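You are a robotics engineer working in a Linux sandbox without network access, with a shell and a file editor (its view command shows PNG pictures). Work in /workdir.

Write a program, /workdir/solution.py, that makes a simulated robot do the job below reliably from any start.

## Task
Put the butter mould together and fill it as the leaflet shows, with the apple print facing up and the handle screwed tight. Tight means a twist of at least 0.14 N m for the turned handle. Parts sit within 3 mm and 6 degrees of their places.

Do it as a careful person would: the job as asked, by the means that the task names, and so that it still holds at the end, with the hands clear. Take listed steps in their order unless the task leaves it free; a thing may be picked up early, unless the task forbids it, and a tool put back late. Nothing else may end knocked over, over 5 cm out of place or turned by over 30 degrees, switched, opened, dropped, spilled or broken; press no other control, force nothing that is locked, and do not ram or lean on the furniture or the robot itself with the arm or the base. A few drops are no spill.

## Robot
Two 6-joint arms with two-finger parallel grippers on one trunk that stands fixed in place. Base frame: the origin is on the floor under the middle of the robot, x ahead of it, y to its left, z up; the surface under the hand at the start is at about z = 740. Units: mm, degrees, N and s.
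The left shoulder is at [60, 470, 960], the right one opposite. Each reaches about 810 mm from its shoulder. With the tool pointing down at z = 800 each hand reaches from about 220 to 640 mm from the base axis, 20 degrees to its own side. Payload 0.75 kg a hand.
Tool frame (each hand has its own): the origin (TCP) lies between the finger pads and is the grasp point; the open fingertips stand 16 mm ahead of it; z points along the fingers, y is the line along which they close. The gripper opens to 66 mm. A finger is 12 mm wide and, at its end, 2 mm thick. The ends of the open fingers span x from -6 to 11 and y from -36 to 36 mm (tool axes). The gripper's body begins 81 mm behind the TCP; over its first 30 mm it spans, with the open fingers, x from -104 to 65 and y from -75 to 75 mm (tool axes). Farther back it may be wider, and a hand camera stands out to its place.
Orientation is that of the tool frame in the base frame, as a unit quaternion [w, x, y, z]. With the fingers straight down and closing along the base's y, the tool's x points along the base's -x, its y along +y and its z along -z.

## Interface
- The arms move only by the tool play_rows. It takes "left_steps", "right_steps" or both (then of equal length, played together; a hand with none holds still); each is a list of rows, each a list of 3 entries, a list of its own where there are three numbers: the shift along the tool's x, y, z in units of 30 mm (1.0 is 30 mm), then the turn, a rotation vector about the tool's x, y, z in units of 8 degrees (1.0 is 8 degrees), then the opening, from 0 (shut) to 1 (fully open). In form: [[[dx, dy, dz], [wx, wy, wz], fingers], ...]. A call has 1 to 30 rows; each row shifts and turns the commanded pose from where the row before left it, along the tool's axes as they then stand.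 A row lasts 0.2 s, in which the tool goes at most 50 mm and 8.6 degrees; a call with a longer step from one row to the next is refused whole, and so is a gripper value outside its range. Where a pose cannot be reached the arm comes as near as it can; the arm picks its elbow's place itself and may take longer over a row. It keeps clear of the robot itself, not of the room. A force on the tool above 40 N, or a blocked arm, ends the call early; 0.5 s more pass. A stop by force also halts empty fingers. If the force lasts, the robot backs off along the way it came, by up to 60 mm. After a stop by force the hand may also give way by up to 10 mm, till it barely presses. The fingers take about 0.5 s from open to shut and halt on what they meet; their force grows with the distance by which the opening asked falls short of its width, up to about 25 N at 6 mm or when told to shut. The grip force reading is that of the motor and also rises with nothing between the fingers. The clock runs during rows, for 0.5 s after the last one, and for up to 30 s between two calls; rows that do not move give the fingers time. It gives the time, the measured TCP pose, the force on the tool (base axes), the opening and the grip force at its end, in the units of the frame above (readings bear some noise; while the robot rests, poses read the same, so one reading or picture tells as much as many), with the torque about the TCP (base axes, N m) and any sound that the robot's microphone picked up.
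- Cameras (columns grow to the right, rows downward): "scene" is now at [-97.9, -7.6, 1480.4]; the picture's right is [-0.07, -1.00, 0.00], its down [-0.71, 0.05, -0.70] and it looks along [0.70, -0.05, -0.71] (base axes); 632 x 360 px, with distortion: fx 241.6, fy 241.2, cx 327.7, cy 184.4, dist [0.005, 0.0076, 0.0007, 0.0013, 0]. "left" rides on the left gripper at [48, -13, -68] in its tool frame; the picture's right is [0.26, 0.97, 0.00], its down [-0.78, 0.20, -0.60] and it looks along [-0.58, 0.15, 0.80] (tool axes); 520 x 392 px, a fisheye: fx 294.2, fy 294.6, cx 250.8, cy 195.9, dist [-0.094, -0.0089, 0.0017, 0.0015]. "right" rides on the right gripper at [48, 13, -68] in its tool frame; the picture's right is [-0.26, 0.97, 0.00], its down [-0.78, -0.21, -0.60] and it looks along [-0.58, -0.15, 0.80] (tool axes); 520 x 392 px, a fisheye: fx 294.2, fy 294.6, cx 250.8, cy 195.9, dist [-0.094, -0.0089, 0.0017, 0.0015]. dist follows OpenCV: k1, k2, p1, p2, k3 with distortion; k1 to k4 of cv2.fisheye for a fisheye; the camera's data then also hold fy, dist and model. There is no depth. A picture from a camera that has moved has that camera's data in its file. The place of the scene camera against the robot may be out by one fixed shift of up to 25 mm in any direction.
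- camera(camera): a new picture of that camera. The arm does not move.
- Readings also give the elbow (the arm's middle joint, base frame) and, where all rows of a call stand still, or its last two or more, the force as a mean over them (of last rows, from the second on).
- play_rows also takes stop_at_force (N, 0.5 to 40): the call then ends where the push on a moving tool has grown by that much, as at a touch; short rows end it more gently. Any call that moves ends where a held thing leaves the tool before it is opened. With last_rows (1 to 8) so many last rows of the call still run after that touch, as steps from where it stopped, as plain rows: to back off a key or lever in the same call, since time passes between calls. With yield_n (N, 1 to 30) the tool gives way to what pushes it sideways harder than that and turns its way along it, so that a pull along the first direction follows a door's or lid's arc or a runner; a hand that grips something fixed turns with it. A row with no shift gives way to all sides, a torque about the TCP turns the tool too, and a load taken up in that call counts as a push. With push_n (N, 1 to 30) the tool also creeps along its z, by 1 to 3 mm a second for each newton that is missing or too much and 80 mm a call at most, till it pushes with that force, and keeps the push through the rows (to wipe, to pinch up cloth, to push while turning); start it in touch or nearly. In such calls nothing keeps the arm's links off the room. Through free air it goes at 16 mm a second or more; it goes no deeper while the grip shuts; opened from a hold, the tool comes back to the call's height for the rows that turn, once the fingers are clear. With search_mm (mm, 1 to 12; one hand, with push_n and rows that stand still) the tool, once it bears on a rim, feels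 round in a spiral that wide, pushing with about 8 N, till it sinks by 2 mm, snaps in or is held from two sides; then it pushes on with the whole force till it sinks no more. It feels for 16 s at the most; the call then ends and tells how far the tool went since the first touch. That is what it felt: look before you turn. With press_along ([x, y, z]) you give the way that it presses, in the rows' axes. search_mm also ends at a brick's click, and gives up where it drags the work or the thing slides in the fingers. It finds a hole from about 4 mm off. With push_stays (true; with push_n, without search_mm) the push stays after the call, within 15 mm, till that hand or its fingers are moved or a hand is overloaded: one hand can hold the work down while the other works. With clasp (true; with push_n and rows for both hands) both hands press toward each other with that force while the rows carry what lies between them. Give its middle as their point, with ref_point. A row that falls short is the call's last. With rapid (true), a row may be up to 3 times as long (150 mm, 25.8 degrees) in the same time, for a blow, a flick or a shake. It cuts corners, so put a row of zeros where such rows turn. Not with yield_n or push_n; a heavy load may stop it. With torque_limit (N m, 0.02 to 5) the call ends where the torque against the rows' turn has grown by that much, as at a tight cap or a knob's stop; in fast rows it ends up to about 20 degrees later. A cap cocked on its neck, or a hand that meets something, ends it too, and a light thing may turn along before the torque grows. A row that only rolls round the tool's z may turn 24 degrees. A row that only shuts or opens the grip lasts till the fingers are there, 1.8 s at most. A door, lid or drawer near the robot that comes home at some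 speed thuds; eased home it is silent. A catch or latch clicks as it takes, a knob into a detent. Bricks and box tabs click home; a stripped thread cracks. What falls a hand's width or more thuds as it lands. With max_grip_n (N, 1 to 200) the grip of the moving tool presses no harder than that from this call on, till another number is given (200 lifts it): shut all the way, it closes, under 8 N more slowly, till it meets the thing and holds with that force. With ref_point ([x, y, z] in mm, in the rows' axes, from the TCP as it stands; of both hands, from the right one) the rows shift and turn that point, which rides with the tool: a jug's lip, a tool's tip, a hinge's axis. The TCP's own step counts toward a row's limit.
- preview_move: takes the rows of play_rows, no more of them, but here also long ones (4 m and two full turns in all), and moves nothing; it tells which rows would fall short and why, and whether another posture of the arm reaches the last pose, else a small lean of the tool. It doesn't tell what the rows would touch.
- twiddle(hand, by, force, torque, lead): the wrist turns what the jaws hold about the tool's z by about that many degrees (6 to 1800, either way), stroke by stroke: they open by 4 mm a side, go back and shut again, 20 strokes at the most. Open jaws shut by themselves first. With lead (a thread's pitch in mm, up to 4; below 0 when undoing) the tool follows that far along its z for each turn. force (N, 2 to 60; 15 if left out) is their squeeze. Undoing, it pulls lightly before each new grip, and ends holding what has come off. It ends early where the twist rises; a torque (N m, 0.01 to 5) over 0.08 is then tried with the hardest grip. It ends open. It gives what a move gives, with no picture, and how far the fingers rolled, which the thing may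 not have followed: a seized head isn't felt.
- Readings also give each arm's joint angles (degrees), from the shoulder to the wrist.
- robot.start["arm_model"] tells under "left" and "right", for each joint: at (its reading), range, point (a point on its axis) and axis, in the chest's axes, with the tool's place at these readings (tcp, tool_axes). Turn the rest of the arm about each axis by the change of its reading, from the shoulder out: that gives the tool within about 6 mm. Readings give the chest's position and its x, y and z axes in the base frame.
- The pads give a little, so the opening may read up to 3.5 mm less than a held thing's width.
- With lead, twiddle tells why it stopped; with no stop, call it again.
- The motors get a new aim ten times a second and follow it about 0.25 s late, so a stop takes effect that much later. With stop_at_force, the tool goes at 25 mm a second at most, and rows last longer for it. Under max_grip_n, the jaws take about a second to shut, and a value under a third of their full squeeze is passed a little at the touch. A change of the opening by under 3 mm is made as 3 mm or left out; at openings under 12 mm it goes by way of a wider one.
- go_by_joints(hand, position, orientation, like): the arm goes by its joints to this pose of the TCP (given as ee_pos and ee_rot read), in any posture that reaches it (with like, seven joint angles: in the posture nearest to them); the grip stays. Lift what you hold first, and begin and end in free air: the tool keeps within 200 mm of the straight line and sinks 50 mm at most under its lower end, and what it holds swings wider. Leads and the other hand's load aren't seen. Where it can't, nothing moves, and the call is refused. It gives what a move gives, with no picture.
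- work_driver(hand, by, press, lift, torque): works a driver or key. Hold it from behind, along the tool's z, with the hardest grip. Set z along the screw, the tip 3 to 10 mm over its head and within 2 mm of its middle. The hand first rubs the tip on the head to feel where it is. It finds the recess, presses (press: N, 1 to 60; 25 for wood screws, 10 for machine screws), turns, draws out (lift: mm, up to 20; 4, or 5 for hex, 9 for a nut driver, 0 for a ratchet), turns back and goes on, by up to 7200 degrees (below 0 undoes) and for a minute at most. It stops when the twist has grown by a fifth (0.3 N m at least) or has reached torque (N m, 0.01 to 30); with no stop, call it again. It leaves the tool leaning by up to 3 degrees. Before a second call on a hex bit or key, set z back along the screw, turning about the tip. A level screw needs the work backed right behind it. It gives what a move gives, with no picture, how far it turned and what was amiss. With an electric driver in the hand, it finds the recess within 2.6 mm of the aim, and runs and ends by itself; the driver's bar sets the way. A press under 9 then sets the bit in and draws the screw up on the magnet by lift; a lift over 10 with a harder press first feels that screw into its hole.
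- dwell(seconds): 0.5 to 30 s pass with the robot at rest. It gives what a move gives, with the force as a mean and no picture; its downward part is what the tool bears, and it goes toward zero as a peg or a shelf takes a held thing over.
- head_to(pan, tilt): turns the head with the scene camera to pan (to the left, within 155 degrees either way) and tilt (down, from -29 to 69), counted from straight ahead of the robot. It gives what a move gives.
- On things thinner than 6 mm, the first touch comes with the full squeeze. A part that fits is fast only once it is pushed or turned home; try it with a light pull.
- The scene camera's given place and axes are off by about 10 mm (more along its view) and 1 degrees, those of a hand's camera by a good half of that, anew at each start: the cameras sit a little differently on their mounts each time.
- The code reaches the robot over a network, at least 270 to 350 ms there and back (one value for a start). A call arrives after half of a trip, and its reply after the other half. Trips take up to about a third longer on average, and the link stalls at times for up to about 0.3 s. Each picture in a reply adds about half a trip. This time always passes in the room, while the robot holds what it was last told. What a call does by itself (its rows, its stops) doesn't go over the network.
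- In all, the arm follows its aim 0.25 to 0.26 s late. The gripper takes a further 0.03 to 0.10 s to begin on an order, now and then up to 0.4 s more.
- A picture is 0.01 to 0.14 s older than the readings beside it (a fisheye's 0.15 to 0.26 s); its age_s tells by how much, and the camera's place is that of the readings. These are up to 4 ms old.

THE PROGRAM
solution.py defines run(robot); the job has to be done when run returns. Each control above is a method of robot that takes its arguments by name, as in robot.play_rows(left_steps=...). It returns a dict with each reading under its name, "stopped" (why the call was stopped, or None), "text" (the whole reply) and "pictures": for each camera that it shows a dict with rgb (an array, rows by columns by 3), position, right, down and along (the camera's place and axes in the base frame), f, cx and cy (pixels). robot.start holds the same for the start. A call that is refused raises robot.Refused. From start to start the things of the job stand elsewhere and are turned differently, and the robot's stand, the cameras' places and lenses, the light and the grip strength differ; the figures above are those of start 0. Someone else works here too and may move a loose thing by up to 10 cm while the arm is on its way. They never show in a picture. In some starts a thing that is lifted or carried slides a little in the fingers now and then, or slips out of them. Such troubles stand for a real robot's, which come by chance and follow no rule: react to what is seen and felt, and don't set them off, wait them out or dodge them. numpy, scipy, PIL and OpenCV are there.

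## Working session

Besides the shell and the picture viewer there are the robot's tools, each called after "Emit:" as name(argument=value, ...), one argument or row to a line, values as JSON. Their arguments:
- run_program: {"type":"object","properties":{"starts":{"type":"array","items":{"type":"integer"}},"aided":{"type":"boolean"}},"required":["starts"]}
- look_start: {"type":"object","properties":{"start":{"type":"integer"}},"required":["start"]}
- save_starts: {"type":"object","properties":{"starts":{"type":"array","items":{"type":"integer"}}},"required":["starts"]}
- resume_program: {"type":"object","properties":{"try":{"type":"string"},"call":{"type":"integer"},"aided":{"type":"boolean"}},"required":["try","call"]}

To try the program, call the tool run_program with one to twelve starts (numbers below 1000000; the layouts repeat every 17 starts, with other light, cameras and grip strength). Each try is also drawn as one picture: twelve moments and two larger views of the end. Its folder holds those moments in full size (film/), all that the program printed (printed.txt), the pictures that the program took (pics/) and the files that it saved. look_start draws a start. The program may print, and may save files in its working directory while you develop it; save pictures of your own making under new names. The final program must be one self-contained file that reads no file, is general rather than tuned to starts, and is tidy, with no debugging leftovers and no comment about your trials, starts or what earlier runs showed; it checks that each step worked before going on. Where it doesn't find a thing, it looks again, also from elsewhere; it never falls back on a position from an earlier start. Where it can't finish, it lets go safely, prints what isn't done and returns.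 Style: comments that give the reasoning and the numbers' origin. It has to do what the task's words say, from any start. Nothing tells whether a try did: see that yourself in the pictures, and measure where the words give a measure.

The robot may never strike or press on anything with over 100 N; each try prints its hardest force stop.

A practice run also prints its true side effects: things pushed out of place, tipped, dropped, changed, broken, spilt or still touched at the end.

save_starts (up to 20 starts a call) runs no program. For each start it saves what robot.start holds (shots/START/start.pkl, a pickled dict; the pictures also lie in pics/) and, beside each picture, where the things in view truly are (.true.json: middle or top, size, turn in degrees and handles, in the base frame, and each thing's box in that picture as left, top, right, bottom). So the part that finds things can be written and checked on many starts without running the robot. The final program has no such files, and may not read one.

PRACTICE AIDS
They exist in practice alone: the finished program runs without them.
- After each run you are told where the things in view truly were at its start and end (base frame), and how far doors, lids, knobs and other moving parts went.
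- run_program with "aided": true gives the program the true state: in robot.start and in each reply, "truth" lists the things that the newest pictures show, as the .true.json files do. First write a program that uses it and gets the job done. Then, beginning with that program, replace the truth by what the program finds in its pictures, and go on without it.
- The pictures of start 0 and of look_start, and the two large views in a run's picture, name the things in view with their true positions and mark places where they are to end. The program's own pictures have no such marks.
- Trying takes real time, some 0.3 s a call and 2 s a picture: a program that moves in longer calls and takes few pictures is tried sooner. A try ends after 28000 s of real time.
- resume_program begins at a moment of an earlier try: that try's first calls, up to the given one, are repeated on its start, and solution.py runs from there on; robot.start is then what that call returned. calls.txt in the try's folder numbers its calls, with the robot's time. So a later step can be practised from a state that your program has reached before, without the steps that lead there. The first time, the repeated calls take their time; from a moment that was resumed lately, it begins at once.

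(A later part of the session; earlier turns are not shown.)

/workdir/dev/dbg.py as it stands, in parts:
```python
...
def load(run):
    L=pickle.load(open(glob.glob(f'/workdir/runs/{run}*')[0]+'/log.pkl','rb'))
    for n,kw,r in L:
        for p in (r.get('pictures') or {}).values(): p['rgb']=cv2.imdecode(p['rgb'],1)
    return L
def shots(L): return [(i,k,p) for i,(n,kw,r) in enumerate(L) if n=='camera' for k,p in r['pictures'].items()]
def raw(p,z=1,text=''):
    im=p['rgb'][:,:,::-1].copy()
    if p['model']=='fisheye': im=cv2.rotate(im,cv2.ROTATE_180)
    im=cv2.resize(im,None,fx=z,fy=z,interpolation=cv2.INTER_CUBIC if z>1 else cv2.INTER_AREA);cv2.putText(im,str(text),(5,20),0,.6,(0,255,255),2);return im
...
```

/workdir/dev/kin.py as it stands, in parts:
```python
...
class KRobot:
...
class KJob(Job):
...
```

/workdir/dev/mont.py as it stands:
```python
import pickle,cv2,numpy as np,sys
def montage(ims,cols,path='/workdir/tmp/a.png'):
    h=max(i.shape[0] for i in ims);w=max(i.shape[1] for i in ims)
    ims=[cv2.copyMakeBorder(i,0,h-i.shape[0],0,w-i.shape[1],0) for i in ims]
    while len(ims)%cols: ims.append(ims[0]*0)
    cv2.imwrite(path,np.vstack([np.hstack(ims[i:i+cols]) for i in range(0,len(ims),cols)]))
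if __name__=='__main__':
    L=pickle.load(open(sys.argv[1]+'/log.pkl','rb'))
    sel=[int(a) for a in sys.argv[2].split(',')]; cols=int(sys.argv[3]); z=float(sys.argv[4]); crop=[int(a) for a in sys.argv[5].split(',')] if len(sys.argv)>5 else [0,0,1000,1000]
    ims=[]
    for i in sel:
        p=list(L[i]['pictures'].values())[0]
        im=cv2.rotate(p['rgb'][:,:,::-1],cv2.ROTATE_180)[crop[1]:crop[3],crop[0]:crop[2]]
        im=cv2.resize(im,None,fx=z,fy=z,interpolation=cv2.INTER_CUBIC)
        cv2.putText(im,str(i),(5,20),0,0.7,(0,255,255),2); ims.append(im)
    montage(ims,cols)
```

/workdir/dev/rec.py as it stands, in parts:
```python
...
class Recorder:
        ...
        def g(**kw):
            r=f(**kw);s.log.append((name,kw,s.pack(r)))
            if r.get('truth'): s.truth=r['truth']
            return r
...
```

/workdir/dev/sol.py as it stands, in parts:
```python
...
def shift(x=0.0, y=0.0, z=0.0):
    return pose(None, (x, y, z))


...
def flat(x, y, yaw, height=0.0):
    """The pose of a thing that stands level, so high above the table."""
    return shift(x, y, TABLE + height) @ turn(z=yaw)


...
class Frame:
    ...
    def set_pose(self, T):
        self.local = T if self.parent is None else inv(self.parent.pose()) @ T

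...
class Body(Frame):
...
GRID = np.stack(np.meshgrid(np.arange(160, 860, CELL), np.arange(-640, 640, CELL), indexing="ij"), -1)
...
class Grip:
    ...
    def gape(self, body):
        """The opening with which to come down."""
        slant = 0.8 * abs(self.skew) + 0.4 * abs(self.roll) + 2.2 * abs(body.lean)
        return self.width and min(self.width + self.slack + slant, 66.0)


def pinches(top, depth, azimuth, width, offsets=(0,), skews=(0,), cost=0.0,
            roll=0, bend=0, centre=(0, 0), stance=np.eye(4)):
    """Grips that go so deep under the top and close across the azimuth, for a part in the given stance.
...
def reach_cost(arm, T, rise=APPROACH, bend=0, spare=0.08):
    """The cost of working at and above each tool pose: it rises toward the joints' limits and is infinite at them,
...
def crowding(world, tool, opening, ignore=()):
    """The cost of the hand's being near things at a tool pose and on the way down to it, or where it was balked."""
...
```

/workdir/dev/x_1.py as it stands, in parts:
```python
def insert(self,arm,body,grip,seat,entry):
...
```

Emit:
run_program(
  starts=[22,39],
  aided=true,
)

```text
start 22: the program ran to its end; ended at 663 s after 214 calls; force stops 0; side effects: none; picture: runs/066_start22/film.png
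truly, at the start (base frame, mm): mould base middle [434.0, 87.0, 756.0], turned 129.0 degrees; apple print board middle [656.0, 431.0, 746.0], turned 88.0 degrees; grooved side middle [533.0, 359.0, 786.0], turned -95.0 degrees; end board middle [541.0, -102.0, 781.0], turned -7.0 degrees; mould clamp middle [725.0, -333.0, 759.0], turned -173.0 degrees; grooved side middle [589.0, 354.0, 786.0], turned 85.0 degrees; end board middle [592.0, -108.0, 781.0], turned -7.0 degrees; mould clamp middle [586.0, -230.0, 759.0], turned 153.0 degrees; butter block middle [440.0, -175.0, 769.0], turned -142.0 degrees; pressing board middle [305.0, 395.0, 755.0], turned -15.0 degrees; turned handle middle [457.0, -315.0, 757.0], turned 68.0 degrees; butter slate middle [452.0, -131.0, 743.0], turned -79.0 degrees; long rack middle [561.0, 356.0, 750.0], turned -95.0 degrees; short rack middle [566.0, -105.0, 750.0], turned -97.0 degrees; leaflet middle [802.0, 15.0, 873.0], turned -83.0 degrees
truly, at the end (base frame, mm): mould base middle [434.0, 87.0, 756.0], turned 129.0 degrees; apple print board middle [656.0, 431.0, 746.0], turned 88.0 degrees; grooved side middle [533.0, 359.0, 786.0], turned -95.0 degrees; end board middle [541.0, -102.0, 781.0], turned -7.0 degrees; mould clamp middle [742.0, -317.0, 745.0], turned -128.0 degrees; grooved side middle [589.0, 354.0, 786.0], turned 85.0 degrees; end board middle [592.0, -108.0, 781.0], turned -7.0 degrees; mould clamp middle [586.0, -230.0, 759.0], turned 153.0 degrees; butter block middle [744.0, -405.0, 762.0], turned 108.0 degrees; pressing board middle [305.0, 395.0, 755.0], turned -15.0 degrees; turned handle middle [298.0, -313.0, 757.0], turned 158.0 degrees
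[60] TEST clamp carry 10.0 30 -30 10 31
[80] TROUBLE the clamp is not square between the fingers [([732.0, -331.0, 745.0], -143, 90), ([586.0, -230.0, 759.0], 153, 0)]
[89] LOST clamp
[89] TEST clamp carry inf None
[89] TEST clamp carry inf None
[89] TEST clamp carry inf None
[89] TEST butter carry 8.72 0 0 54 25
[108] OK [1.8 -2.3 0.0 -0.0 -0.0 0.2] [([699.0, -421.0, 762.0], -116, 0)]
[108] TEST butter slide 4.36 0 0 0 20
[121] OK [-3.9 -3.0 -0.0 0.0 0.0 -4.0] [([725.0, -427.0, 762.0], -91, 0)]
[121] PLAN inf 661.09 85.02
[132] OK [([778.0, -457.0, 762.0], -146, 0)]
[132] PLAN 6.18 711.8 32.6
[154] OK [([570.0, -457.0, 762.0], -121, 0)]
[154] PLAN 0.0 503.68 57.68
[154] TEST butter carry 4.23 0 0 54 50
[174] OK [0.5 0.2 -0.0 -0.0 0.0 0.7] [([719.0, -420.0, 762.0], 132, 0)]
[174] TEST butter slide 4.55 0 0 0 25
[188] OK [-2.1 3.7 -0.0 -0.0 -0.0 2.4] [([744.0, -405.0, 762.0], 108, 0)]
[188] PLAN inf 680.81 -78.02
[188] TEST butter carry inf None
[188] TEST handle carry inf None
[188] TEST handle slide 1.0 0 0 36.41 0
[201] OK [-0.0 0.2 0.0 -0.3 -0.0 0.0] [([376.0, -314.0, 757.0], 158, 90)]
[201] TEST handle carry inf None
[201] TEST handle slide 1.55 0 0 47.24 5
[213] OK [0.0 -1.3 -0.9 0.7 0.0 -0.0] [([298.0, -313.0, 757.0], 158, 90)]
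The mould is put together and filled, and its handle is tight.

start 39: the program ran to its end; ended at 569 s after 193 calls; force stops 0; side effects: none; picture: runs/066_start39/film.png
truly, at the start (base frame, mm): mould base middle [434.0, 87.0, 756.0], turned 129.0 degrees; apple print board middle [656.0, 431.0, 746.0], turned 88.0 degrees; grooved side middle [533.0, 359.0, 786.0], turned -95.0 degrees; end board middle [541.0, -102.0, 781.0], turned -7.0 degrees; mould clamp middle [725.0, -333.0, 759.0], turned -173.0 degrees; grooved side middle [589.0, 354.0, 786.0], turned 85.0 degrees; end board middle [592.0, -108.0, 781.0], turned -7.0 degrees; mould clamp middle [586.0, -230.0, 759.0], turned 153.0 degrees; butter block middle [440.0, -175.0, 769.0], turned -142.0 degrees; pressing board middle [305.0, 395.0, 755.0], turned -15.0 degrees; turned handle middle [457.0, -315.0, 757.0], turned 68.0 degrees; butter slate middle [452.0, -131.0, 743.0], turned -79.0 degrees; short rack middle [566.0, -105.0, 750.0], turned -97.0 degrees
truly, at the end (base frame, mm): mould base middle [434.0, 87.0, 756.0], turned 129.0 degrees; apple print board middle [656.0, 431.0, 746.0], turned 88.0 degrees; grooved side middle [533.0, 359.0, 786.0], turned -95.0 degrees; end board middle [541.0, -102.0, 781.0], turned -7.0 degrees; mould clamp middle [742.0, -312.0, 745.0], turned -128.0 degrees; grooved side middle [589.0, 354.0, 786.0], turned 85.0 degrees; end board middle [592.0, -108.0, 781.0], turned -7.0 degrees; mould clamp middle [586.0, -230.0, 759.0], turned 153.0 degrees; butter block middle [740.0, -392.0, 762.0], turned 115.0 degrees; pressing board middle [305.0, 395.0, 755.0], turned -15.0 degrees; turned handle middle [295.0, -313.0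, 757.0], turned 159.0 degrees
[91] TEST clamp carry 8.32 30 -30 10 31
[111] TROUBLE the clamp is not square between the fingers [([728.0, -329.0, 745.0], -148, 90), ([586.0, -230.0, 759.0], 153, 0)]
[120] LOST clamp
[120] TEST clamp carry inf None
[120] TEST clamp carry inf None
[120] TEST clamp carry inf None
[120] TEST butter carry 3.17 0 0 54 20
[140] OK [0.2 4.8 -0.0 -0.0 0.0 -0.3] [([685.0, -397.0, 762.0], 65, 0)]
[140] TEST butter slide 4.24 0 0 0 15
[152] OK [-2.4 4.4 0.0 -0.0 -0.0 -3.5] [([713.0, -400.0, 762.0], 89, 0)]
[152] PLAN inf 663.8 -95.17
[152] TEST butter carry inf None
[152] TEST butter slide 4.84 0 0 0 30
[167] OK [-0.6 5.0 -0.0 -0.0 -0.0 -2.7] [([740.0, -392.0, 762.0], 115, 0)]
[167] PLAN inf 692.09 -70.36
[167] TEST butter carry inf None
[167] TEST handle carry inf None
[167] TEST handle slide 1.0 0 0 36.41 0
[180] OK [-0.0 -0.9 -1.7 0.1 0.0 0.0] [([378.0, -315.0, 757.0], 159, 90)]
[180] TEST handle carry inf None
[180] TEST handle slide 1.54 0 0 47.24 5
[192] OK [-0.0 3.8 -0.2 0.3 0.0 0.0] [([295.0, -313.0, 757.0], 159, 90)]
The mould is put together and filled, and its handle is tight.
```

```bash
cd /workdir; sed -n 11,32p runs/066_start22/notes.txt | cut -c1-150; grep "find \['print\|nearer\|at grip\|gripped" runs/066_start39/notes.txt | cut -c1-150 | head; cd dev; python - <<'E'
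from dbg import *
for run,lo,hi in (('066_start22',60,84),('066_start39',91,115)):
    L=load(run)
    print([(i,r['right_gripper_width']) for i,(n,kw,r) in enumerate(L) if lo<i<hi and 'right_gripper_width' in r])
    ims=globals().get('ims',[])+[raw(p,0.9,i) for i,k,p in shots(L) if lo<i<=hi+2][:4]
montage(ims,4)
E
```

```text
[60] TEST clamp carry 10.0 30 -30 10 31
[62] confirm clamp 0.94 [-1.0 1.2 1.6 0.1 -0.1 -0.1]
[66] confirm clamp 0.89 [-0.1 0.4 0.6 0.0 -0.0 0.0]
[67] at grip [-0.7 0.4 -0.9 -0.1 -0.1 0.1]
[80] gripped 0.0 25.4
[80] TROUBLE the clamp is not square between the fingers [([732.0, -331.0, 745.0], -143, 90), ([586.0, -230.0, 759.0], 153, 0)]
[89] LOST clamp
[89] tumble clamp 0.52 [722.5 -323.7 747.0] [28.5 -80.5 30.9]
[89] find ['clamp'] 0.85 [723.8 -323.6 744.7]
[89] TEST clamp carry inf None
[89] TEST clamp carry inf None
[89] TEST clamp carry inf None
[89] TEST butter carry 8.72 0 0 54 25
[91] confirm butter 1.0 [-0.8 -0.4 0.9 -0.1 -0.2 0.0]
[94] confirm butter 0.98 [1.5 0.0 0.2 0.1 0.3 -0.0]
[95] at grip [0.3 1.1 -0.4 -0.2 0.1 -0.1]
[96] gripped 52.6 5.0
[99] hold 0.98 [5.8 0.1 -2.1 0.3 -23.3 0.1]
[102] hold 0.84 [5.9 0.1 0.7 0.2 -40.6 -0.0]
[105] set down [3.8 -2.9 1.7 -0.4 -1.0 -0.2]
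[108] confirm butter 0.98 [-1.4 0.8 0.8 -0.1 -0.1 0.3]
[108] OK [1.8 -2.3 0.0 -0.0 -0.0 0.2] [([699.0, -421.0, 762.0], -116, 0)]
[60] find ['print'] None None
[91] find ['print'] 0.71 [671.6 413.2 746.7]
[98] at grip [-0.6 1.8 2.1 -0.3 -0.0 0.1]
[111] gripped 0.0 18.4
[126] at grip [0.9 -0.6 0.0 0.1 0.2 0.1]
[127] gripped 52.4 5.5
[146] at grip [0.1 0.4 -0.8 0.1 0.0 0.0]
[152] nearer butter inf inf slide None
[160] at grip [0.2 0.2 0.9 0.1 -0.1 0.1]
[167] nearer butter inf inf slide None
[(61, 61.9), (63, 61.9), (64, 61.9), (65, 61.9), (67, 61.9), (68, 54.9), (69, 50.9), (70, 46.9), (71, 42.9), (72, 39.0), (73, 35.0), (74, 31.0), (75, 27.0), (76, 23.0), (77, 19.0), (78, 15.0), (79, 11.0), (80, 0.0), (81, 11.0), (82, 11.0), (83, 11.0)]
[(92, 61.9), (94, 61.9), (95, 61.9), (97, 61.9), (98, 61.9), (99, 55.1), (100, 50.9), (101, 47.1), (102, 42.9), (103, 39.1), (104, 35.0), (105, 31.2), (106, 27.0), (107, 23.2), (108, 19.0), (109, 14.8), (110, 11.0), (111, 0.0), (112, 11.0), (113, 11.0), (114, 11.0)]
```

View /workdir/tmp/a.png

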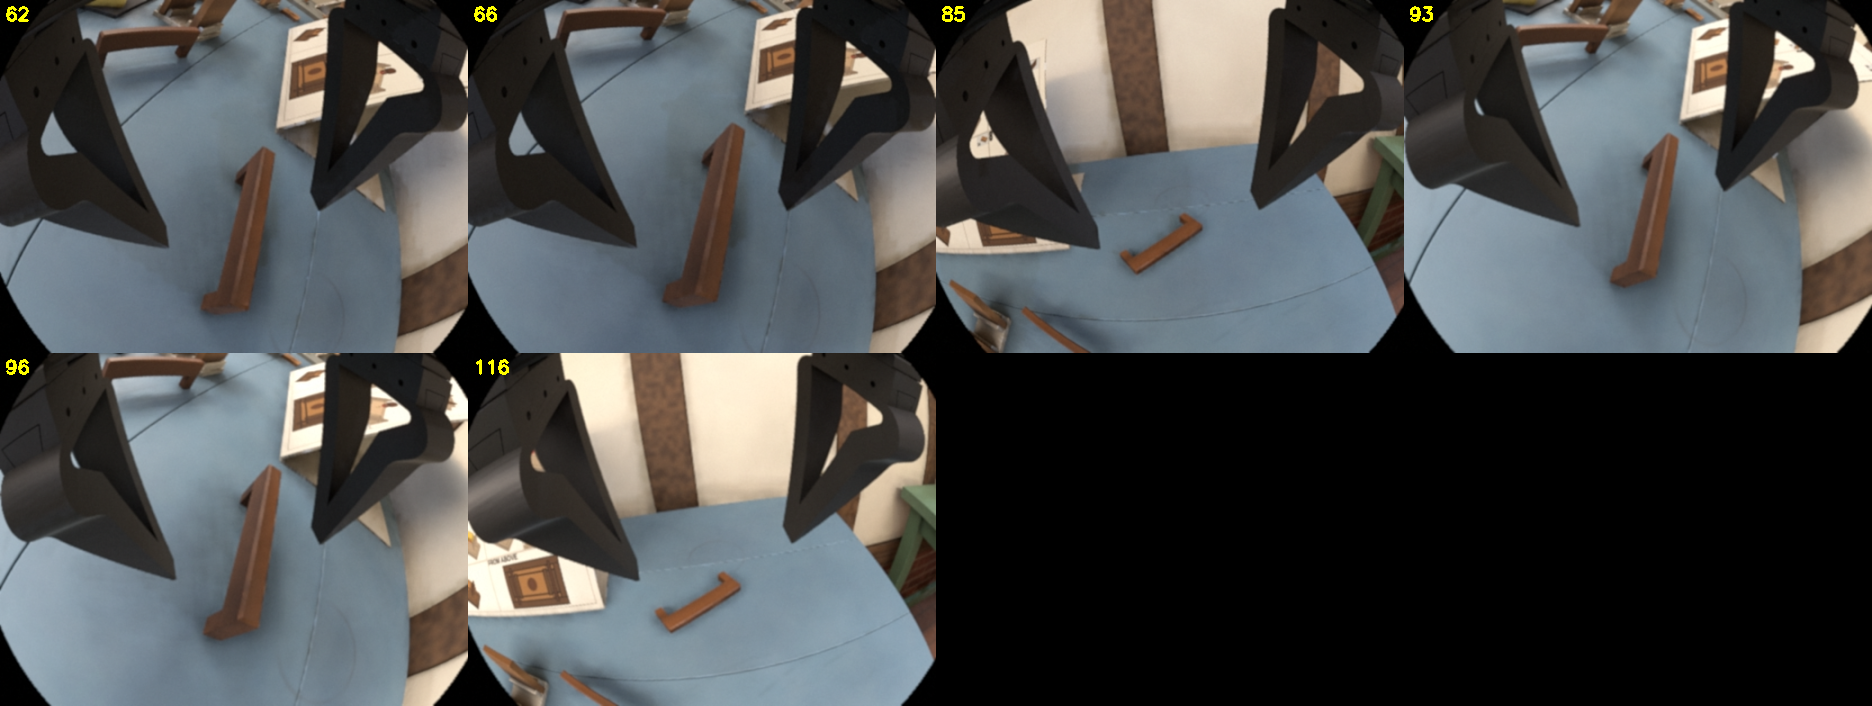

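```bash
cd /workdir/dev; cat > /tmp/d1.py <<'E'
import sys;sys.path.insert(0,'/workdir/dev')
from kin import *
J=KJob(KRobot());W=J.world;W.free=(GRID[...,0]>212)&(GRID[...,0]<850)&(abs(GRID[...,1])<600);arm=J.arms[1]
b=Body(W,'clamp',None,np.eye(4),np.zeros(6))
for roll,skew in ((30,0),(35,0),(40,0),(35,15),(10,45),(15,45),(0,52),(0,60),(10,60)):
    for depth in (18,22,26):
        G=[g for r in (roll,-roll) for g in pinches(37,depth,90,10,(-16,0,16,-31),(skew,-skew),6,r)];before=np.array([g.before for g in G]);a=None;best=None
        for r in range(760,600,-4):
            T=flat(60,-470,12)@shift(r);b.set_pose(T);c=reach_cost(arm,T@before)
            if (c<5).any() and not a: a=r
            if any(np.isfinite(crowding(W,T@before[i],G[i].gape(b))) for i in np.nonzero(c<5)[0]): best=r;break
        print((roll,skew,depth),a,best,end=' | ')
    print()
E
python /tmp/d1.py
```

```text
(30, 0, 18) 700 700 | (30, 0, 22) 696 696 | (30, 0, 26) 696 696 | 
(35, 0, 18) 712 712 | (35, 0, 22) 712 712 | (35, 0, 26) 708 None | 
(40, 0, 18) 724 724 | (40, 0, 22) 720 720 | (40, 0, 26) 720 None | 
(35, 15, 18) 716 716 | (35, 15, 22) 716 None | (35, 15, 26) 712 None | 
(10, 45, 18) 696 696 | (10, 45, 22) 696 696 | (10, 45, 26) 692 692 | 
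(15, 45, 18) 708 708 | (15, 45, 22) 704 704 | (15, 45, 26) 700 700 | 
(0, 52, 18) 692 688 | (0, 52, 22) 688 688 | (0, 52, 26) 684 680 | 
(0, 60, 18) 708 700 | (0, 60, 22) 704 680 | (0, 60, 26) 700 688 | 
(10, 60, 18) 720 716 | (10, 60, 22) 716 712 | (10, 60, 26) 712 704 | 
```

```bash
cd /workdir; ls; ls dev; md5sum solution.py tmp/solution_065.py; grep -n "roll" src/g_plan.py src/h_job.py src/i_steps.py
```

```text
__pycache__
ck60.pkl
ck80.pkl
dev
pics
runs
shots
solution.py
src
start0
tmp
b.sh
ba.py
ba2.py
bi.py
bs.py
build.py
cal1.py
cal2.py
cl.py
cl2.py
cmp.py
crops.py
dbg.py
dr.py
ed.py
es.py
f1.py
fc.py
fd.py
final.py
fing.py
fr1.py
fz.py
fz2.py
fz3.py
fz4.py
hb.py
hc.py
hf.py
hh.py
hr.py
hs.py
hx.py
jl.py
k1.py
k2.py
kin.py
kin0.py
lay.py
lj.py
lk.py
ln.py
ls.py
mem.py
mk.py
mk2.py
models0.py
mont.py
ms.py
n.sh
nc.py
note.py
ov.py
p1.py
p2.py
pm.py
pp.py
raw.py
rec.py
rect.py
replay.py
res.sh
rk.py
rp.py
rt.py
same.py
show.py
sl.py
slips.py
snd.py
sol.py
st1.py
st2.py
st3.py
sv.py
sw.py
t1.py
t2.py
t3.py
t4.py
t5.py
t6.py
t7.py
t8.py
t9.py
tf.py
tr.py
vis0.py
x_1.py
x_10.py
x_2.py
x_3.py
x_4.py
x_5.py
x_6.py
x_7.py
x_8.py
x_9.py
x_anch.py
x_band.py
x_band2.py
x_survey.py
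x_truth.py
xlib.py
668654d1880999acc8b5e97ac18cbf00  solution.py
68110821d682cd3249aeb4becf831300  tmp/solution_065.py
src/g_plan.py:66:    def __init__(self, before, after, width, cost, depth=14, skew=0, roll=0, bend=0, slack=16):
src/g_plan.py:68:        self.depth, self.skew, self.roll, self.bend, self.slack = depth, skew, roll, bend, slack
src/g_plan.py:72:        slant = 0.8 * abs(self.skew) + 0.4 * abs(self.roll) + 2.2 * abs(body.lean)
src/g_plan.py:77:            roll=0, bend=0, centre=(0, 0), stance=np.eye(4)):
src/g_plan.py:82:    adds up to 120 mm of reach. A part may also be met askew or rolled: it turns as the fingers shut.
src/g_plan.py:89:        grips.append(Grip(place @ turn(z=skew) @ turn(x=roll) @ G, place @ G, width, price, depth, skew, roll, bend))
src/g_plan.py:115:    meet two opposite edges, 12 and 28 mm high: they hold it so, or roll it onto its long side, which serves too."""
src/g_plan.py:161:    + [g for roll in (-4, 4) for g in pinches(12, 8.5, 0, 57, (0, -20, 20, -35, 35), cost=1.5, roll=roll)],
src/g_plan.py:176:# stands broadside at the end of the arm's reach is met by a rolled hand, and tips into the fingers as they shut.
src/g_plan.py:181:    + [g for roll in (-30, 30) for g in pinches(37, 15, 90, 10, (-16, 0), (0, -15, 15, -30, 30), 6.0, roll)],
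src/h_job.py:314:            body.loosen([3, 3, 0, 0, 0, 3], axes=pose(None, body.middle()))  # it rolls
src/h_job.py:347:        if grip.skew or grip.roll or body.lean:
src/h_job.py:569:        while not tight and arm.q[5] < 145 and arm.roll(160 - arm.q[5], 8, torque_limit=0.1):
src/h_job.py:572:                arm.roll(2, 1)
```

```bash
cd /workdir; cat src/g_plan.py; cat dev/x_10.py
```

```text
# ------------------------------------------------------------------ planning

@functools.lru_cache(maxsize=64)
def hand_points(width):
    """Points over the hand in tool axes, and the room that each needs: none at the tips, more farther back."""
    # A board's corner could poke between a finger's edges, so there are three more lines down its back.
    lines = [np.hstack([c, np.linspace(c[:, 2], c[:, 3], 5, axis=1)[:, 1:-1]]) for c in Fingers(width).corners]
    fingers = [np.linspace(c[i], c[i + 1], n).reshape(-1, 3) for c in lines for i, n in ((0, 8), (1, 5))]
    body = [(x, y, z) for x in np.linspace(-104, 65, 9) for y in np.linspace(-75, 75, 8) for z in (-81, -130)
            if z == -81 or x in (-104, 65) or abs(y) == 75]
    camera = [(x, y, z) for x, z in ((45, -66), (66, -54), (78, -73)) for y in (-35, -12, 12, 35)]
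    P = np.vstack([*fingers, body, camera])
    return P, np.minimum(0.06 * norm(P[:, ::2] - [3.5, 16], axis=1), 6.0)


# The corners of the hand that can meet the table, and a hand as an obstacle to the other one.
PALM = np.array([(x, s * y, z) for x, y, z in ((-104, 75, -81), (65, 75, -81), (66, 35, -54), (78, 35, -73))
                 for s in (1, -1)])
HAND = Shape("dark", [(-104, 78, -78, 78, -230, -54), (-25, 22, -65, 65, -54, 16)])
TRUNK_FRONT = 175.0


def over_table(T):
    """How high the lowest corner of the hand's body is above the table, at each tool pose."""
    return (T[..., 2, :3] @ PALM.T).min(-1) + T[..., 2, 3] - TABLE


def clearance(world, P, ignore=()):
    """How far each point is from the table, from what stands on it, and from the robot's trunk and shoulders."""
    x, y, z = np.moveaxis(P, -1, 0)
    trunk, shoulders = np.maximum(x - TRUNK_FRONT, z - 832), np.hypot(x - 60, abs(y) - 470) - 115
    room = np.min([z - TABLE - world.relief[cells(P)], trunk, shoulders], 0)
    for body in world.bodies:
        if body not in ignore:
            near = norm(P - body.middle(), axis=-1) < body.shape.radius + np.minimum(room, 40)
            room[near] = np.minimum(room[near], body.shape.distance(apply(inv(body.pose()), P[near])))
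    return room


def gaps(body, poses, others, free=True):
    """Seen from above, how far the body and its riders keep from the others, and within a map's free cells,
    at each of the poses."""
    free = np.full(GRID.shape[:2], free, np.uint8)
    for other in others:
        if not other.rides_on(body):
            rows, columns = cells(apply(other.pose(), other.shape.points))
            cv2.fillConvexPoly(free, cv2.convexHull(np.int32(np.c_[columns, rows])), 0)
    room = CELL * cv2.distanceTransform(free, cv2.DIST_L2, 3).clip(0, 50)
    P = np.vstack([apply(inv(body.pose()) @ b.pose(), points[::3])
                   for b in body.group() for points in (b.shape.points, b.shape.skin)])
    return np.array([room[cells(apply(T, P))].min() for T in poses])


def leaning(lean):
    """The tool pose whose fingertips reach down to the origin, leaning toward +x with the camera underneath."""
    return shift(z=5 * abs(np.sin(np.radians(lean)))) @ turn(y=-lean) @ DOWN @ shift(-3.5, 0, -16)


class Grip:
    """One way to pinch a part: the tool's pose in the part's axes before the fingers shut, and after.

    bend is the elbow's angle under which the part's weight begins to read as an overload; slack is the
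    room between the open fingers and the part.
    """

    def __init__(self, before, after, width, cost, depth=14, skew=0, roll=0, bend=0, slack=16):
        self.before, self.after, self.width, self.cost = before, after, width, cost
        self.depth, self.skew, self.roll, self.bend, self.slack = depth, skew, roll, bend, slack

    def gape(self, body):
        """The opening with which to come down."""
        slant = 0.8 * abs(self.skew) + 0.4 * abs(self.roll) + 2.2 * abs(body.lean)
        return self.width and min(self.width + self.slack + slant, 66.0)


def pinches(top, depth, azimuth, width, offsets=(0,), skews=(0,), cost=0.0,
            roll=0, bend=0, centre=(0, 0), stance=np.eye(4)):
    """Grips that go so deep under the top and close across the azimuth, for a part in the given stance.
    The offsets from the centre count away from the hand's camera; the first is the best.

    The pads stay flat on the part however the hand leans about the closing line, and leaning outward
    adds up to 120 mm of reach. A part may also be met askew or rolled: it turns as the fingers shut.
    """
    grips = []
    for offset, way, lean, skew in itertools.product(offsets, (azimuth, azimuth + 180), range(-30, 51, 5), skews):
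        place = inv(stance) @ shift(*centre, top - depth) @ turn(z=way) @ shift(offset)
        G = shift(0.5 * depth * np.tan(np.radians(lean))) @ leaning(lean)
        price = cost + abs(offset - offsets[0]) / 30 + (lean / 35) ** 2 + abs(skew) / 25 + 0.5 * bool(skew)
        grips.append(Grip(place @ turn(z=skew) @ turn(x=roll) @ G, place @ G, width, price, depth, skew, roll, bend))
    return grips


def pinches_round(xs, top, depth, width, cost, y=0):
    """Grips from all sides, for pegs; without a width, the shut fingers are set on the places."""
    return [g for x in xs for azimuth in range(0, 180, 15)
            for g in pinches(top, depth, azimuth, width, cost=cost, centre=(x, y))]


def pinches_lying(a, b, cost):
    """Grips on the lying handle, squarely between two points (z, radius) on opposite sides of its outline."""
    pairs = [apply(LYING, [(0, s * a[1], a[0]), (0, -s * b[1], b[0])])[:, :2] for s in (1, -1)[:1 + bool(a[1])]]
    return [g for A, B in pairs for g in pinches(LYING[2, 3] + 7, 14, heading(A - B) + 90, norm(A - B),
                                                 cost=cost, centre=(A + B) / 2, stance=LYING)]


def pinches_flat(azimuth, width, *centres):
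    """Grips on a clamp that lies on either face."""
    faces = [shift(z=5) @ turn(y=90) @ turn(z=way) for way in (0, 180)]
    return [g for face in faces for centre in centres
            for g in pinches(10, 7.5, azimuth, width, skews=(0, -20, 20), cost=0.5, centre=centre, stance=face)]


def pinches_tilted():
    """Upside down, the pressing board rests on its screw and one long edge, tilted by 30 degrees. Upright fingers
    meet two opposite edges, 12 and 28 mm high: they hold it so, or roll it onto its long side, which serves too."""
    tilts = [shift(z=20.4) @ turn(x=180 + tilt) @ shift(z=-8.25) for tilt in (30, -30)]
    return [g for tilt in tilts for centre in (-28, 28)
            for g in pinches(28, 21, 0, 56.3, cost=0.5, centre=(centre, 0), stance=tilt)]


def horn_grips():
    """Grips on the horn beside a side's notch: the only hold on a side that lies flat. At 45 degrees to its face,
    they also serve to stand it up. One whose foot lies on the base is met more steeply, clear of the notch's floor."""
    grips = []
    for x, face, angle, way in itertools.product((-84.1, 84.1), (90, 270), (42, 45, 48, 58, 68, 78), (0, 180)):
        steep = max(angle - 48, 0) / 15
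        place = shift(x, 0, 74 + steep) @ turn(z=face) @ shift(-1)
        G = place @ turn(y=angle) @ turn(z=way) @ DOWN @ shift(-3.5, 0, -16)
        grips.append(Grip(G, G, 8.2, 2.0 + steep, 8, slack=5.5))
    return grips


def knob_grips(pitches):
    """Grips across the handle's knob, at these angles between the hand and the handle's axis."""
    poses = [shift(z=29.5) @ turn(y=pitch) @ turn(z=way) @ DOWN @ shift(-3, 0, -6)
             for pitch in pitches for way in (0, 180)]
    return [Grip(G, G, 33.4, 0.0) for G in poses]


def turning_grips(kind):
    """Grips from all round a fallen part, with which it can be stood on its end, and from there on its foot.
    The butter is held near its middle, since it would swing in so light a grip; a clamp at one of its legs."""
    low, high = SHAPES[kind].boxes[:, 0].min(0), SHAPES[kind].boxes[:, 1].max(0)
    size, grips = high - low, []
    length = np.eye(3)[size.argmax()]
    aside, beyond = {"butter": (12, 10), "clamp": (45, 2.5)}.get(kind, (size.max() / 2 - 20, 2.5))
    for axis, end, angle, way in itertools.product(np.nonzero(size < 58)[0], (1, -1), range(-105, 106, 15), (0, 180)):
        y, z = np.eye(3)[axis], -end * length
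        place = pose(np.c_[np.cross(y, z), y, z], (low + high) / 2 - aside * z)
        G = place @ turn(y=angle) @ turn(z=way) @ shift(-3.5, 0, beyond - 16)
        grips.append(Grip(G, G, size[axis], 0.5, 8, bend=45 * (kind == "butter")))
    return grips


SCREWING_GRIPS = [Grip(G, G, 33.4, 0.0) for way in range(0, 360, 15) for G in [shift(z=29.5) @ turn(z=way) @ DOWN]]
# Grips that carry a part. The base is taken by the ridge between its slots. Sides and clamps are
# taken off their middle, so that the camera has a groove or an end in view and can tell if they slide.
GRIPS = {
    "base": pinches(23.5, 7.5, 0, 58, (0, -20, 20), bend=76),
    "print": pinches(12, 9.5, 0, 57, (0, -20, 20, -35, 35))
    + [g for roll in (-4, 4) for g in pinches(12, 8.5, 0, 57, (0, -20, 20, -35, 35), cost=1.5, roll=roll)],
    "side": pinches(76, 28, 0, 12, (-24, -36, -14), (0, -12, 12)),
    "end": pinches(66, 22, 90, 10, (0, -10)) + pinches(66, 14, 90, 10, (0, -10), (0, -15, 15), 0.5),
    # Met askew in so shallow a grip, a clamp can tip over; it is better brought nearer first.
    "clamp": pinches(37, 10.5, 90, 10, (-16, -31))
    + pinches(37, 10.5, 90, 10, (-16, -31), (-15, 15, -30, 30, -45, 45), 3.5),
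    "butter": pinches(44, 18, 0, 54, (0, -12, 12), bend=45) + pinches(44, 13, 0, 54, (0, -22, 22, -32, 32), cost=2.0),
    "press": pinches(16, 11.5, 0, 56.5, (0, -20, 20)) + pinches_round([0], 30, 11, 7.5, 1.5),
    "handle": knob_grips(np.arange(40, 141, 2.5)) + pinches_lying((42, 0), (0, 0), 0.5),
}
TURNING_GRIPS = {kind: knob_grips([45, 47.5, 50, 52.5]) if kind == "handle" else turning_grips(kind) for kind in GRIPS}
TURNING_GRIPS["side"] += horn_grips()
TURNING_GRIPS["press"] += pinches_tilted()
TURNING_GRIPS["clamp"] += pinches_flat(90, 18.2, (27.3, 0))
# Grips that only have to take a part to another place on the table; there a clamp can be held deep. One that
# stands broadside at the end of the arm's reach is met by a rolled hand, and tips into the fingers as they shut.
MOVING_GRIPS = {
    **GRIPS,
    "clamp": [g for depth in (22, 18, 14)
              for g in pinches(37, depth, 90, 10, (-16, -31, 0, 16), (0, -15, 15, -30, 30, -45, 45), (22 - depth) / 8)]
    + [g for roll in (-30, 30) for g in pinches(37, 15, 90, 10, (-16, 0), (0, -15, 15, -30, 30), 6.0, roll)],
}
# Holds that are good enough for sliding a thing along the table. The print board can be hooked by a hole.
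SLIDING_GRIPS = {
    **GRIPS,
    "base": pinches(23.5, 7.5, 0, 58, (0, -20, 20, -60, 60, -78, 78)) + pinches_round([-39, 39], 33, 7, 7.5, 2.5),
    "print": GRIPS["print"] + pinches_round([-39, 39], 12.8, 0, 0, 1.3),
    "end": GRIPS["end"] + pinches(66, 14, 90, 10, (0, -10), (-25, 25), 0.5),
    "clamp": MOVING_GRIPS["clamp"] + pinches_flat(90, 18.2, (27.3, -25), (27.3, 0), (27.3, 25))
    + pinches_flat(0, 9.6, (7, -47.4), (7, 47.4)),
    "press": GRIPS["press"] + pinches_tilted(),
    "handle": GRIPS["handle"] + pinches_lying((36.9, 16.7), (22.4, 16.7), 1.0)
    + pinches_lying((36.9, 16.7), (0, 12.8), 1.5),
}
# Broadside, the butter can be pinched only within 600 mm of the shoulder; end on, within 760. The shut fingers,
# set beside either long face near either end, shove it round.
SHOVES = {(end, face): pinches_round([35 * end], 44, 12, 0, 4.0, 36 * face) for end in (1, -1) for face in (1, -1)}
APPROACH = 45.0  # a grip or a seat is come to from this far above


def reach_cost(arm, T, rise=APPROACH, bend=0, spare=0.08):
    """The cost of working at and above each tool pose: it rises toward the joints' limits and is infinite at them,
    or where the hand would meet the table. With the elbow under 40 degrees, less than 15 mm of reach is to spare."""
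    q, above = arm.joints_for(T), arm.joints_for(shift(z=max(rise, APPROACH)) @ T)
    room = np.minimum(joint_room(q), joint_room(above))
    strain = np.maximum(max(bend, 40) - np.minimum(q, above)[..., 2], 0)
    cost = 2 * (1 - np.minimum(room, 1)) ** 2 + (strain / 7) ** 1.5
    return np.where((room > spare) & (over_table(T) > 5), cost, np.inf)


@contextlib.contextmanager
def supposing(body, T):
    """Plan as though the body, and all that rides on it, stood at T."""
    local = body.local
    body.set_pose(T)
    yield
    body.local = local


def way_up(tool):
    """The direction in which the fingers leave a part: upward, but along the pads, should the part lie tilted."""
    return unit([0, 0, 1] - tool[2, 1] * tool[:3, 1])


def crowding(world, tool, opening, ignore=()):
    """The cost of the hand's being near things at a tool pose and on the way down to it, or where it was balked."""
    P, need = hand_points(opening)
    P = apply(tool, P)
    room = (clearance(world, np.array([P, P + way_up(tool) * APPROACH / 2]), ignore) - need).min(0)
    balked = sum(norm(tool[:3, 3] - place) < 15 for place in world.balked)
    return np.inf if room.min() < 0 else 0.7 * ramp(room[need > 3].min(), 8, 0) + 2 * balked


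def best_transfer(world, body, grips, goals, goal_cost=0.0, rise=APPROACH, sliding=False):
    """The cheapest (cost, arm, grip, goal's number) that takes the body from where it is to one of the goals."""
    start, goals, bend = body.upright(), np.reshape(goals, (-1, 4, 4)), grips[0].bend
    before, after, cost = (np.array([getattr(g, name) for g in grips]) for name in ("before", "after", "cost"))
    costs = np.full((2, len(goals), len(grips)), np.inf, np.float32)
    for arm, table in zip(world.arms, costs):
        here = cost + reach_cost(arm, start @ before, APPROACH, bend)
        able = np.isfinite(here)
        for row, goal, price in zip(table, goals, np.broadcast_to(goal_cost, len(goals))):
            row[able] = here[able] + reach_cost(arm, goal @ after[able], rise, bend) + price
    # Crowding takes long to work out, so it is added to the cheapest transfers only.
    best, crowd, tries, able = (np.inf, None, None, None), {}, 1500, np.isfinite(costs)
    ignore = [body] if sliding and body.kind == "handle" else []  # reckoned as a block, it has corners that it lacks
    for a, k, i in np.argwhere(able)[np.argsort(costs[able])]:
        if costs[a, k, i] >= best[0] or not tries:
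            break
        if i not in crowd:
            crowd[i] = crowding(world, start @ before[i], grips[i].gape(body))
        if costs[a, k, i] + crowd[i] < best[0]:
            tries -= 1
            with supposing(body, goals[k]):
                there = crowding(world, goals[k] @ after[i], grips[i].width and grips[i].width + 5, ignore)
            total, arm = costs[a, k, i] + crowd[i] + there, world.arms[a]
            if total < best[0] and sliding:  # a slide goes straight, so the wrist cannot unwind on the way
                way = between(start @ before[i], goals[k] @ after[i], 10)
                total = total if joint_room(arm.joints_for(way)).min() > 0 else np.inf
            if total < best[0]:
                best = total, arm, grips[i], k
    return best


def onward_cost(arms, grips, starts, goals, rise=APPROACH):
    """For each of the starts, the cost of the best transfer to one of the goals, by reach alone."""
    before, after, cost = (np.array([getattr(g, name) for g in grips]) for name in ("before", "after", "cost"))
    best = np.full(len(starts), np.inf)
    for arm in arms:
        there = cost + reach_cost(arm, goals[:, None] @ after, rise, grips[0].bend).min(0)
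        for i in np.argsort(there)[:min(np.isfinite(there).sum(), 150)]:
            best = np.minimum(best, there[i] + reach_cost(arm, starts @ before[i], APPROACH, grips[0].bend))
    return best


def within_reach(arm, T, back):
    """The joints for pose T, drawn back toward the shoulder by so much (to no nearer than 420 mm), and
    as much more as it takes."""
    inward = (SHOULDER[arm.side] - T[:3, 3]) * [1, 1, 0]
    back = np.clip(norm(inward) - 420, 0, back)
    q = arm.joints_for(np.array([shift(*unit(inward) * d) @ T for d in np.arange(back, back + 200, 8)]))
    return q[np.argmax(joint_room(q) > 0.05)]


def route(arm, goal):
    """Joint corners of the lowest way to the goal's joints on which the hand and its load keep clear."""
    def room(points):
        other_hand = HAND.distance(apply(inv(arm.other.pose()), points))
        return np.minimum(clearance(arm.world, points, load), other_hand) - need

    P, need = hand_points(max(arm.opening, arm.width))
    load = arm.tool.group()
    for body in load:
        P = np.vstack([P, apply(inv(arm.pose()) @ body.pose(), body.shape.points[::2])])
    need, ends, best = np.pad(need, (0, len(P) - len(need))), (arm.pose(), arm.pose_at(goal)), (-np.inf, None)
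    for back, rise in itertools.product((0, 130), (0, 25, 50, 80, 110, 150, 190)):
        lifts = [max(min(U[2, 3] for U in ends) + rise - T[2, 3], 0) for T in ends]
        corners = [within_reach(arm, shift(z=lift) @ T, back) for T, lift in zip(ends, lifts) if lift > 5 or back]
        corners.append(goal)
        legs = zip([arm.q, *corners], corners)
        path = np.vstack([np.linspace(a, b, int(np.abs(b - a).max() / 2) + 2)[1:] for a, b in legs])
        cloud = np.array([apply(arm.pose_at(q), P) for q in path])
        # Each point keeps 18 mm, except that it may come and go from wherever it begins and ends.
        allowed = [room(apply(T, P)) - 3 + 0.25 * norm(cloud - apply(T, P), axis=-1) for T in ends]
        spare = (room(cloud) - np.minimum(np.minimum(*allowed), 18)).min()
        if spare >= 0:
            return corners
        best = max(best, (spare, corners), key=lambda option: option[0])
    if best[0] < -10:
        raise Trouble(f"no clear way for the {arm.side} arm")
    return best[1]


def viewpoint(arm, point, distance, swing=0):
    """Joints that put a point in the free upper half of the camera's picture, the hand swung by about so much."""
    azimuth = heading(point - SHOULDER[arm.side]) + swing
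    direction = unit(np.array([-0.38, -0.008 * arm.camera.local[1, 3], 0.92]))
    options = np.array(list(itertools.product(range(-90, 91, 15), range(-20, 31, 10), range(0, 151, 30))))
    T = np.array([shift(*point) @ turn(z=azimuth + a) @ turn(y=-10 - b) @ DOWN
                  @ shift(*-arm.camera.local[:3, 3] - (distance + c) * direction) for a, b, c in options])
    cost = reach_cost(arm, T) + ((options / [40, 25, 60]) ** 2).sum(1) + ramp(arm.joints_for(T)[:, 2], 125, 150) * 3
    for i in np.argsort(cost)[:np.isfinite(cost).sum()]:
        if clearance(arm.world, apply(T[i], hand_points(arm.width)[0])).min() > 35:
            return arm.joints_for(T[i])
    raise Trouble(f"the {arm.side} hand finds no place to look from")


def _true(J,kind):
    name={'clamp':'mould clamp','butter':'butter block','handle':'turned handle'}[kind]
    return [(np.round(t['centre']).tolist(),round(t['yaw']),round(t['tilt'])) for t in (J.robot.truth or []) if t['name']==name]
def _at(h,r,yaw): return flat(60,-470,h)@shift(r)@turn(z=yaw)
def _move(J,body,grips,goals,act='carry'):
    goals=np.array(goals);cost,arm,grip,k=best_transfer(J.world,body,grips,goals,sliding=act=='slide')
    note('TEST',body.kind,act,cost,arm and (grip.skew,grip.roll,grip.width,round(np.degrees(np.arccos(-(body.pose()@grip.before)[2,2])))))
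    if not arm: return
    try: getattr(J,act)(arm,body,grip,goals[k]);note('OK',unstep(inv(goals[k])@body.pose()),_true(J,body.kind))
    except Trouble as t: note('TROUBLE',t,_true(J,body.kind));J.recover()
def _work(J):
    J.survey(J.calibrate())
    far=lambda:min(J.bodies('clamp'),key=lambda b:b.middle()[1])
    for skew,goal in ((30,(3,580)),(0,(-3,585)),(15,(3,585)),(0,(12,230))):
        _move(J,far(),[g for g in MOVING_GRIPS['clamp'] if g.roll and abs(g.skew)==skew],[_at(*goal,y) for y in (0,180)])
    B=lambda:J.bodies('butter')[0]
    for r,yaw in ((632,60),(655,-52)):
        _move(J,B(),GRIPS['butter'],[_at(5,r,yaw+y) for y in (0,180)])
        b=B();T=b.pose();out=unit(b.middle()-SHOULDER['right']);end=-int(np.sign(T[:3,0]@out));face=-int(np.sign(T[:3,1]@out))
        _move(J,b,SHOVES[end,face],[T@shift(-50*end)@turn(z=-end*face*28)@shift(50*end)],'slide')
        for _ in range(3):
            b=B();goals=np.array([flat(330,-30,y)@shift(z=66) for y in (0,180)])
            cost=best_transfer(J.world,b,GRIPS['butter'],goals)[0];note('PLAN',cost,norm((b.middle()-SHOULDER['right'])[:2]),heading(b.pose()[:3,0])-heading(b.middle()-SHOULDER['right']))
            try:
                if cost<EASY or not J.bring_nearer(b,GRIPS['butter'],goals,49,cost): break
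                note('OK',_true(J,'butter'))
            except Trouble as t: note('TROUBLE',t,_true(J,'butter'));J.recover()
    _move(J,B(),GRIPS['butter'],[flat(330,-200,y) for y in range(0,360,30)])
    H=lambda:J.bodies('handle')[0]
    for yaw,w in ((45,36),(135,47)):
        _move(J,H(),GRIPS['handle'],[_at(5,655,yaw)@LYING])
        _move(J,H(),[g for g in SLIDING_GRIPS['handle'] if round(g.width)==w],[shift(-80)@H().pose()],'slide')
Job.work=_work
```

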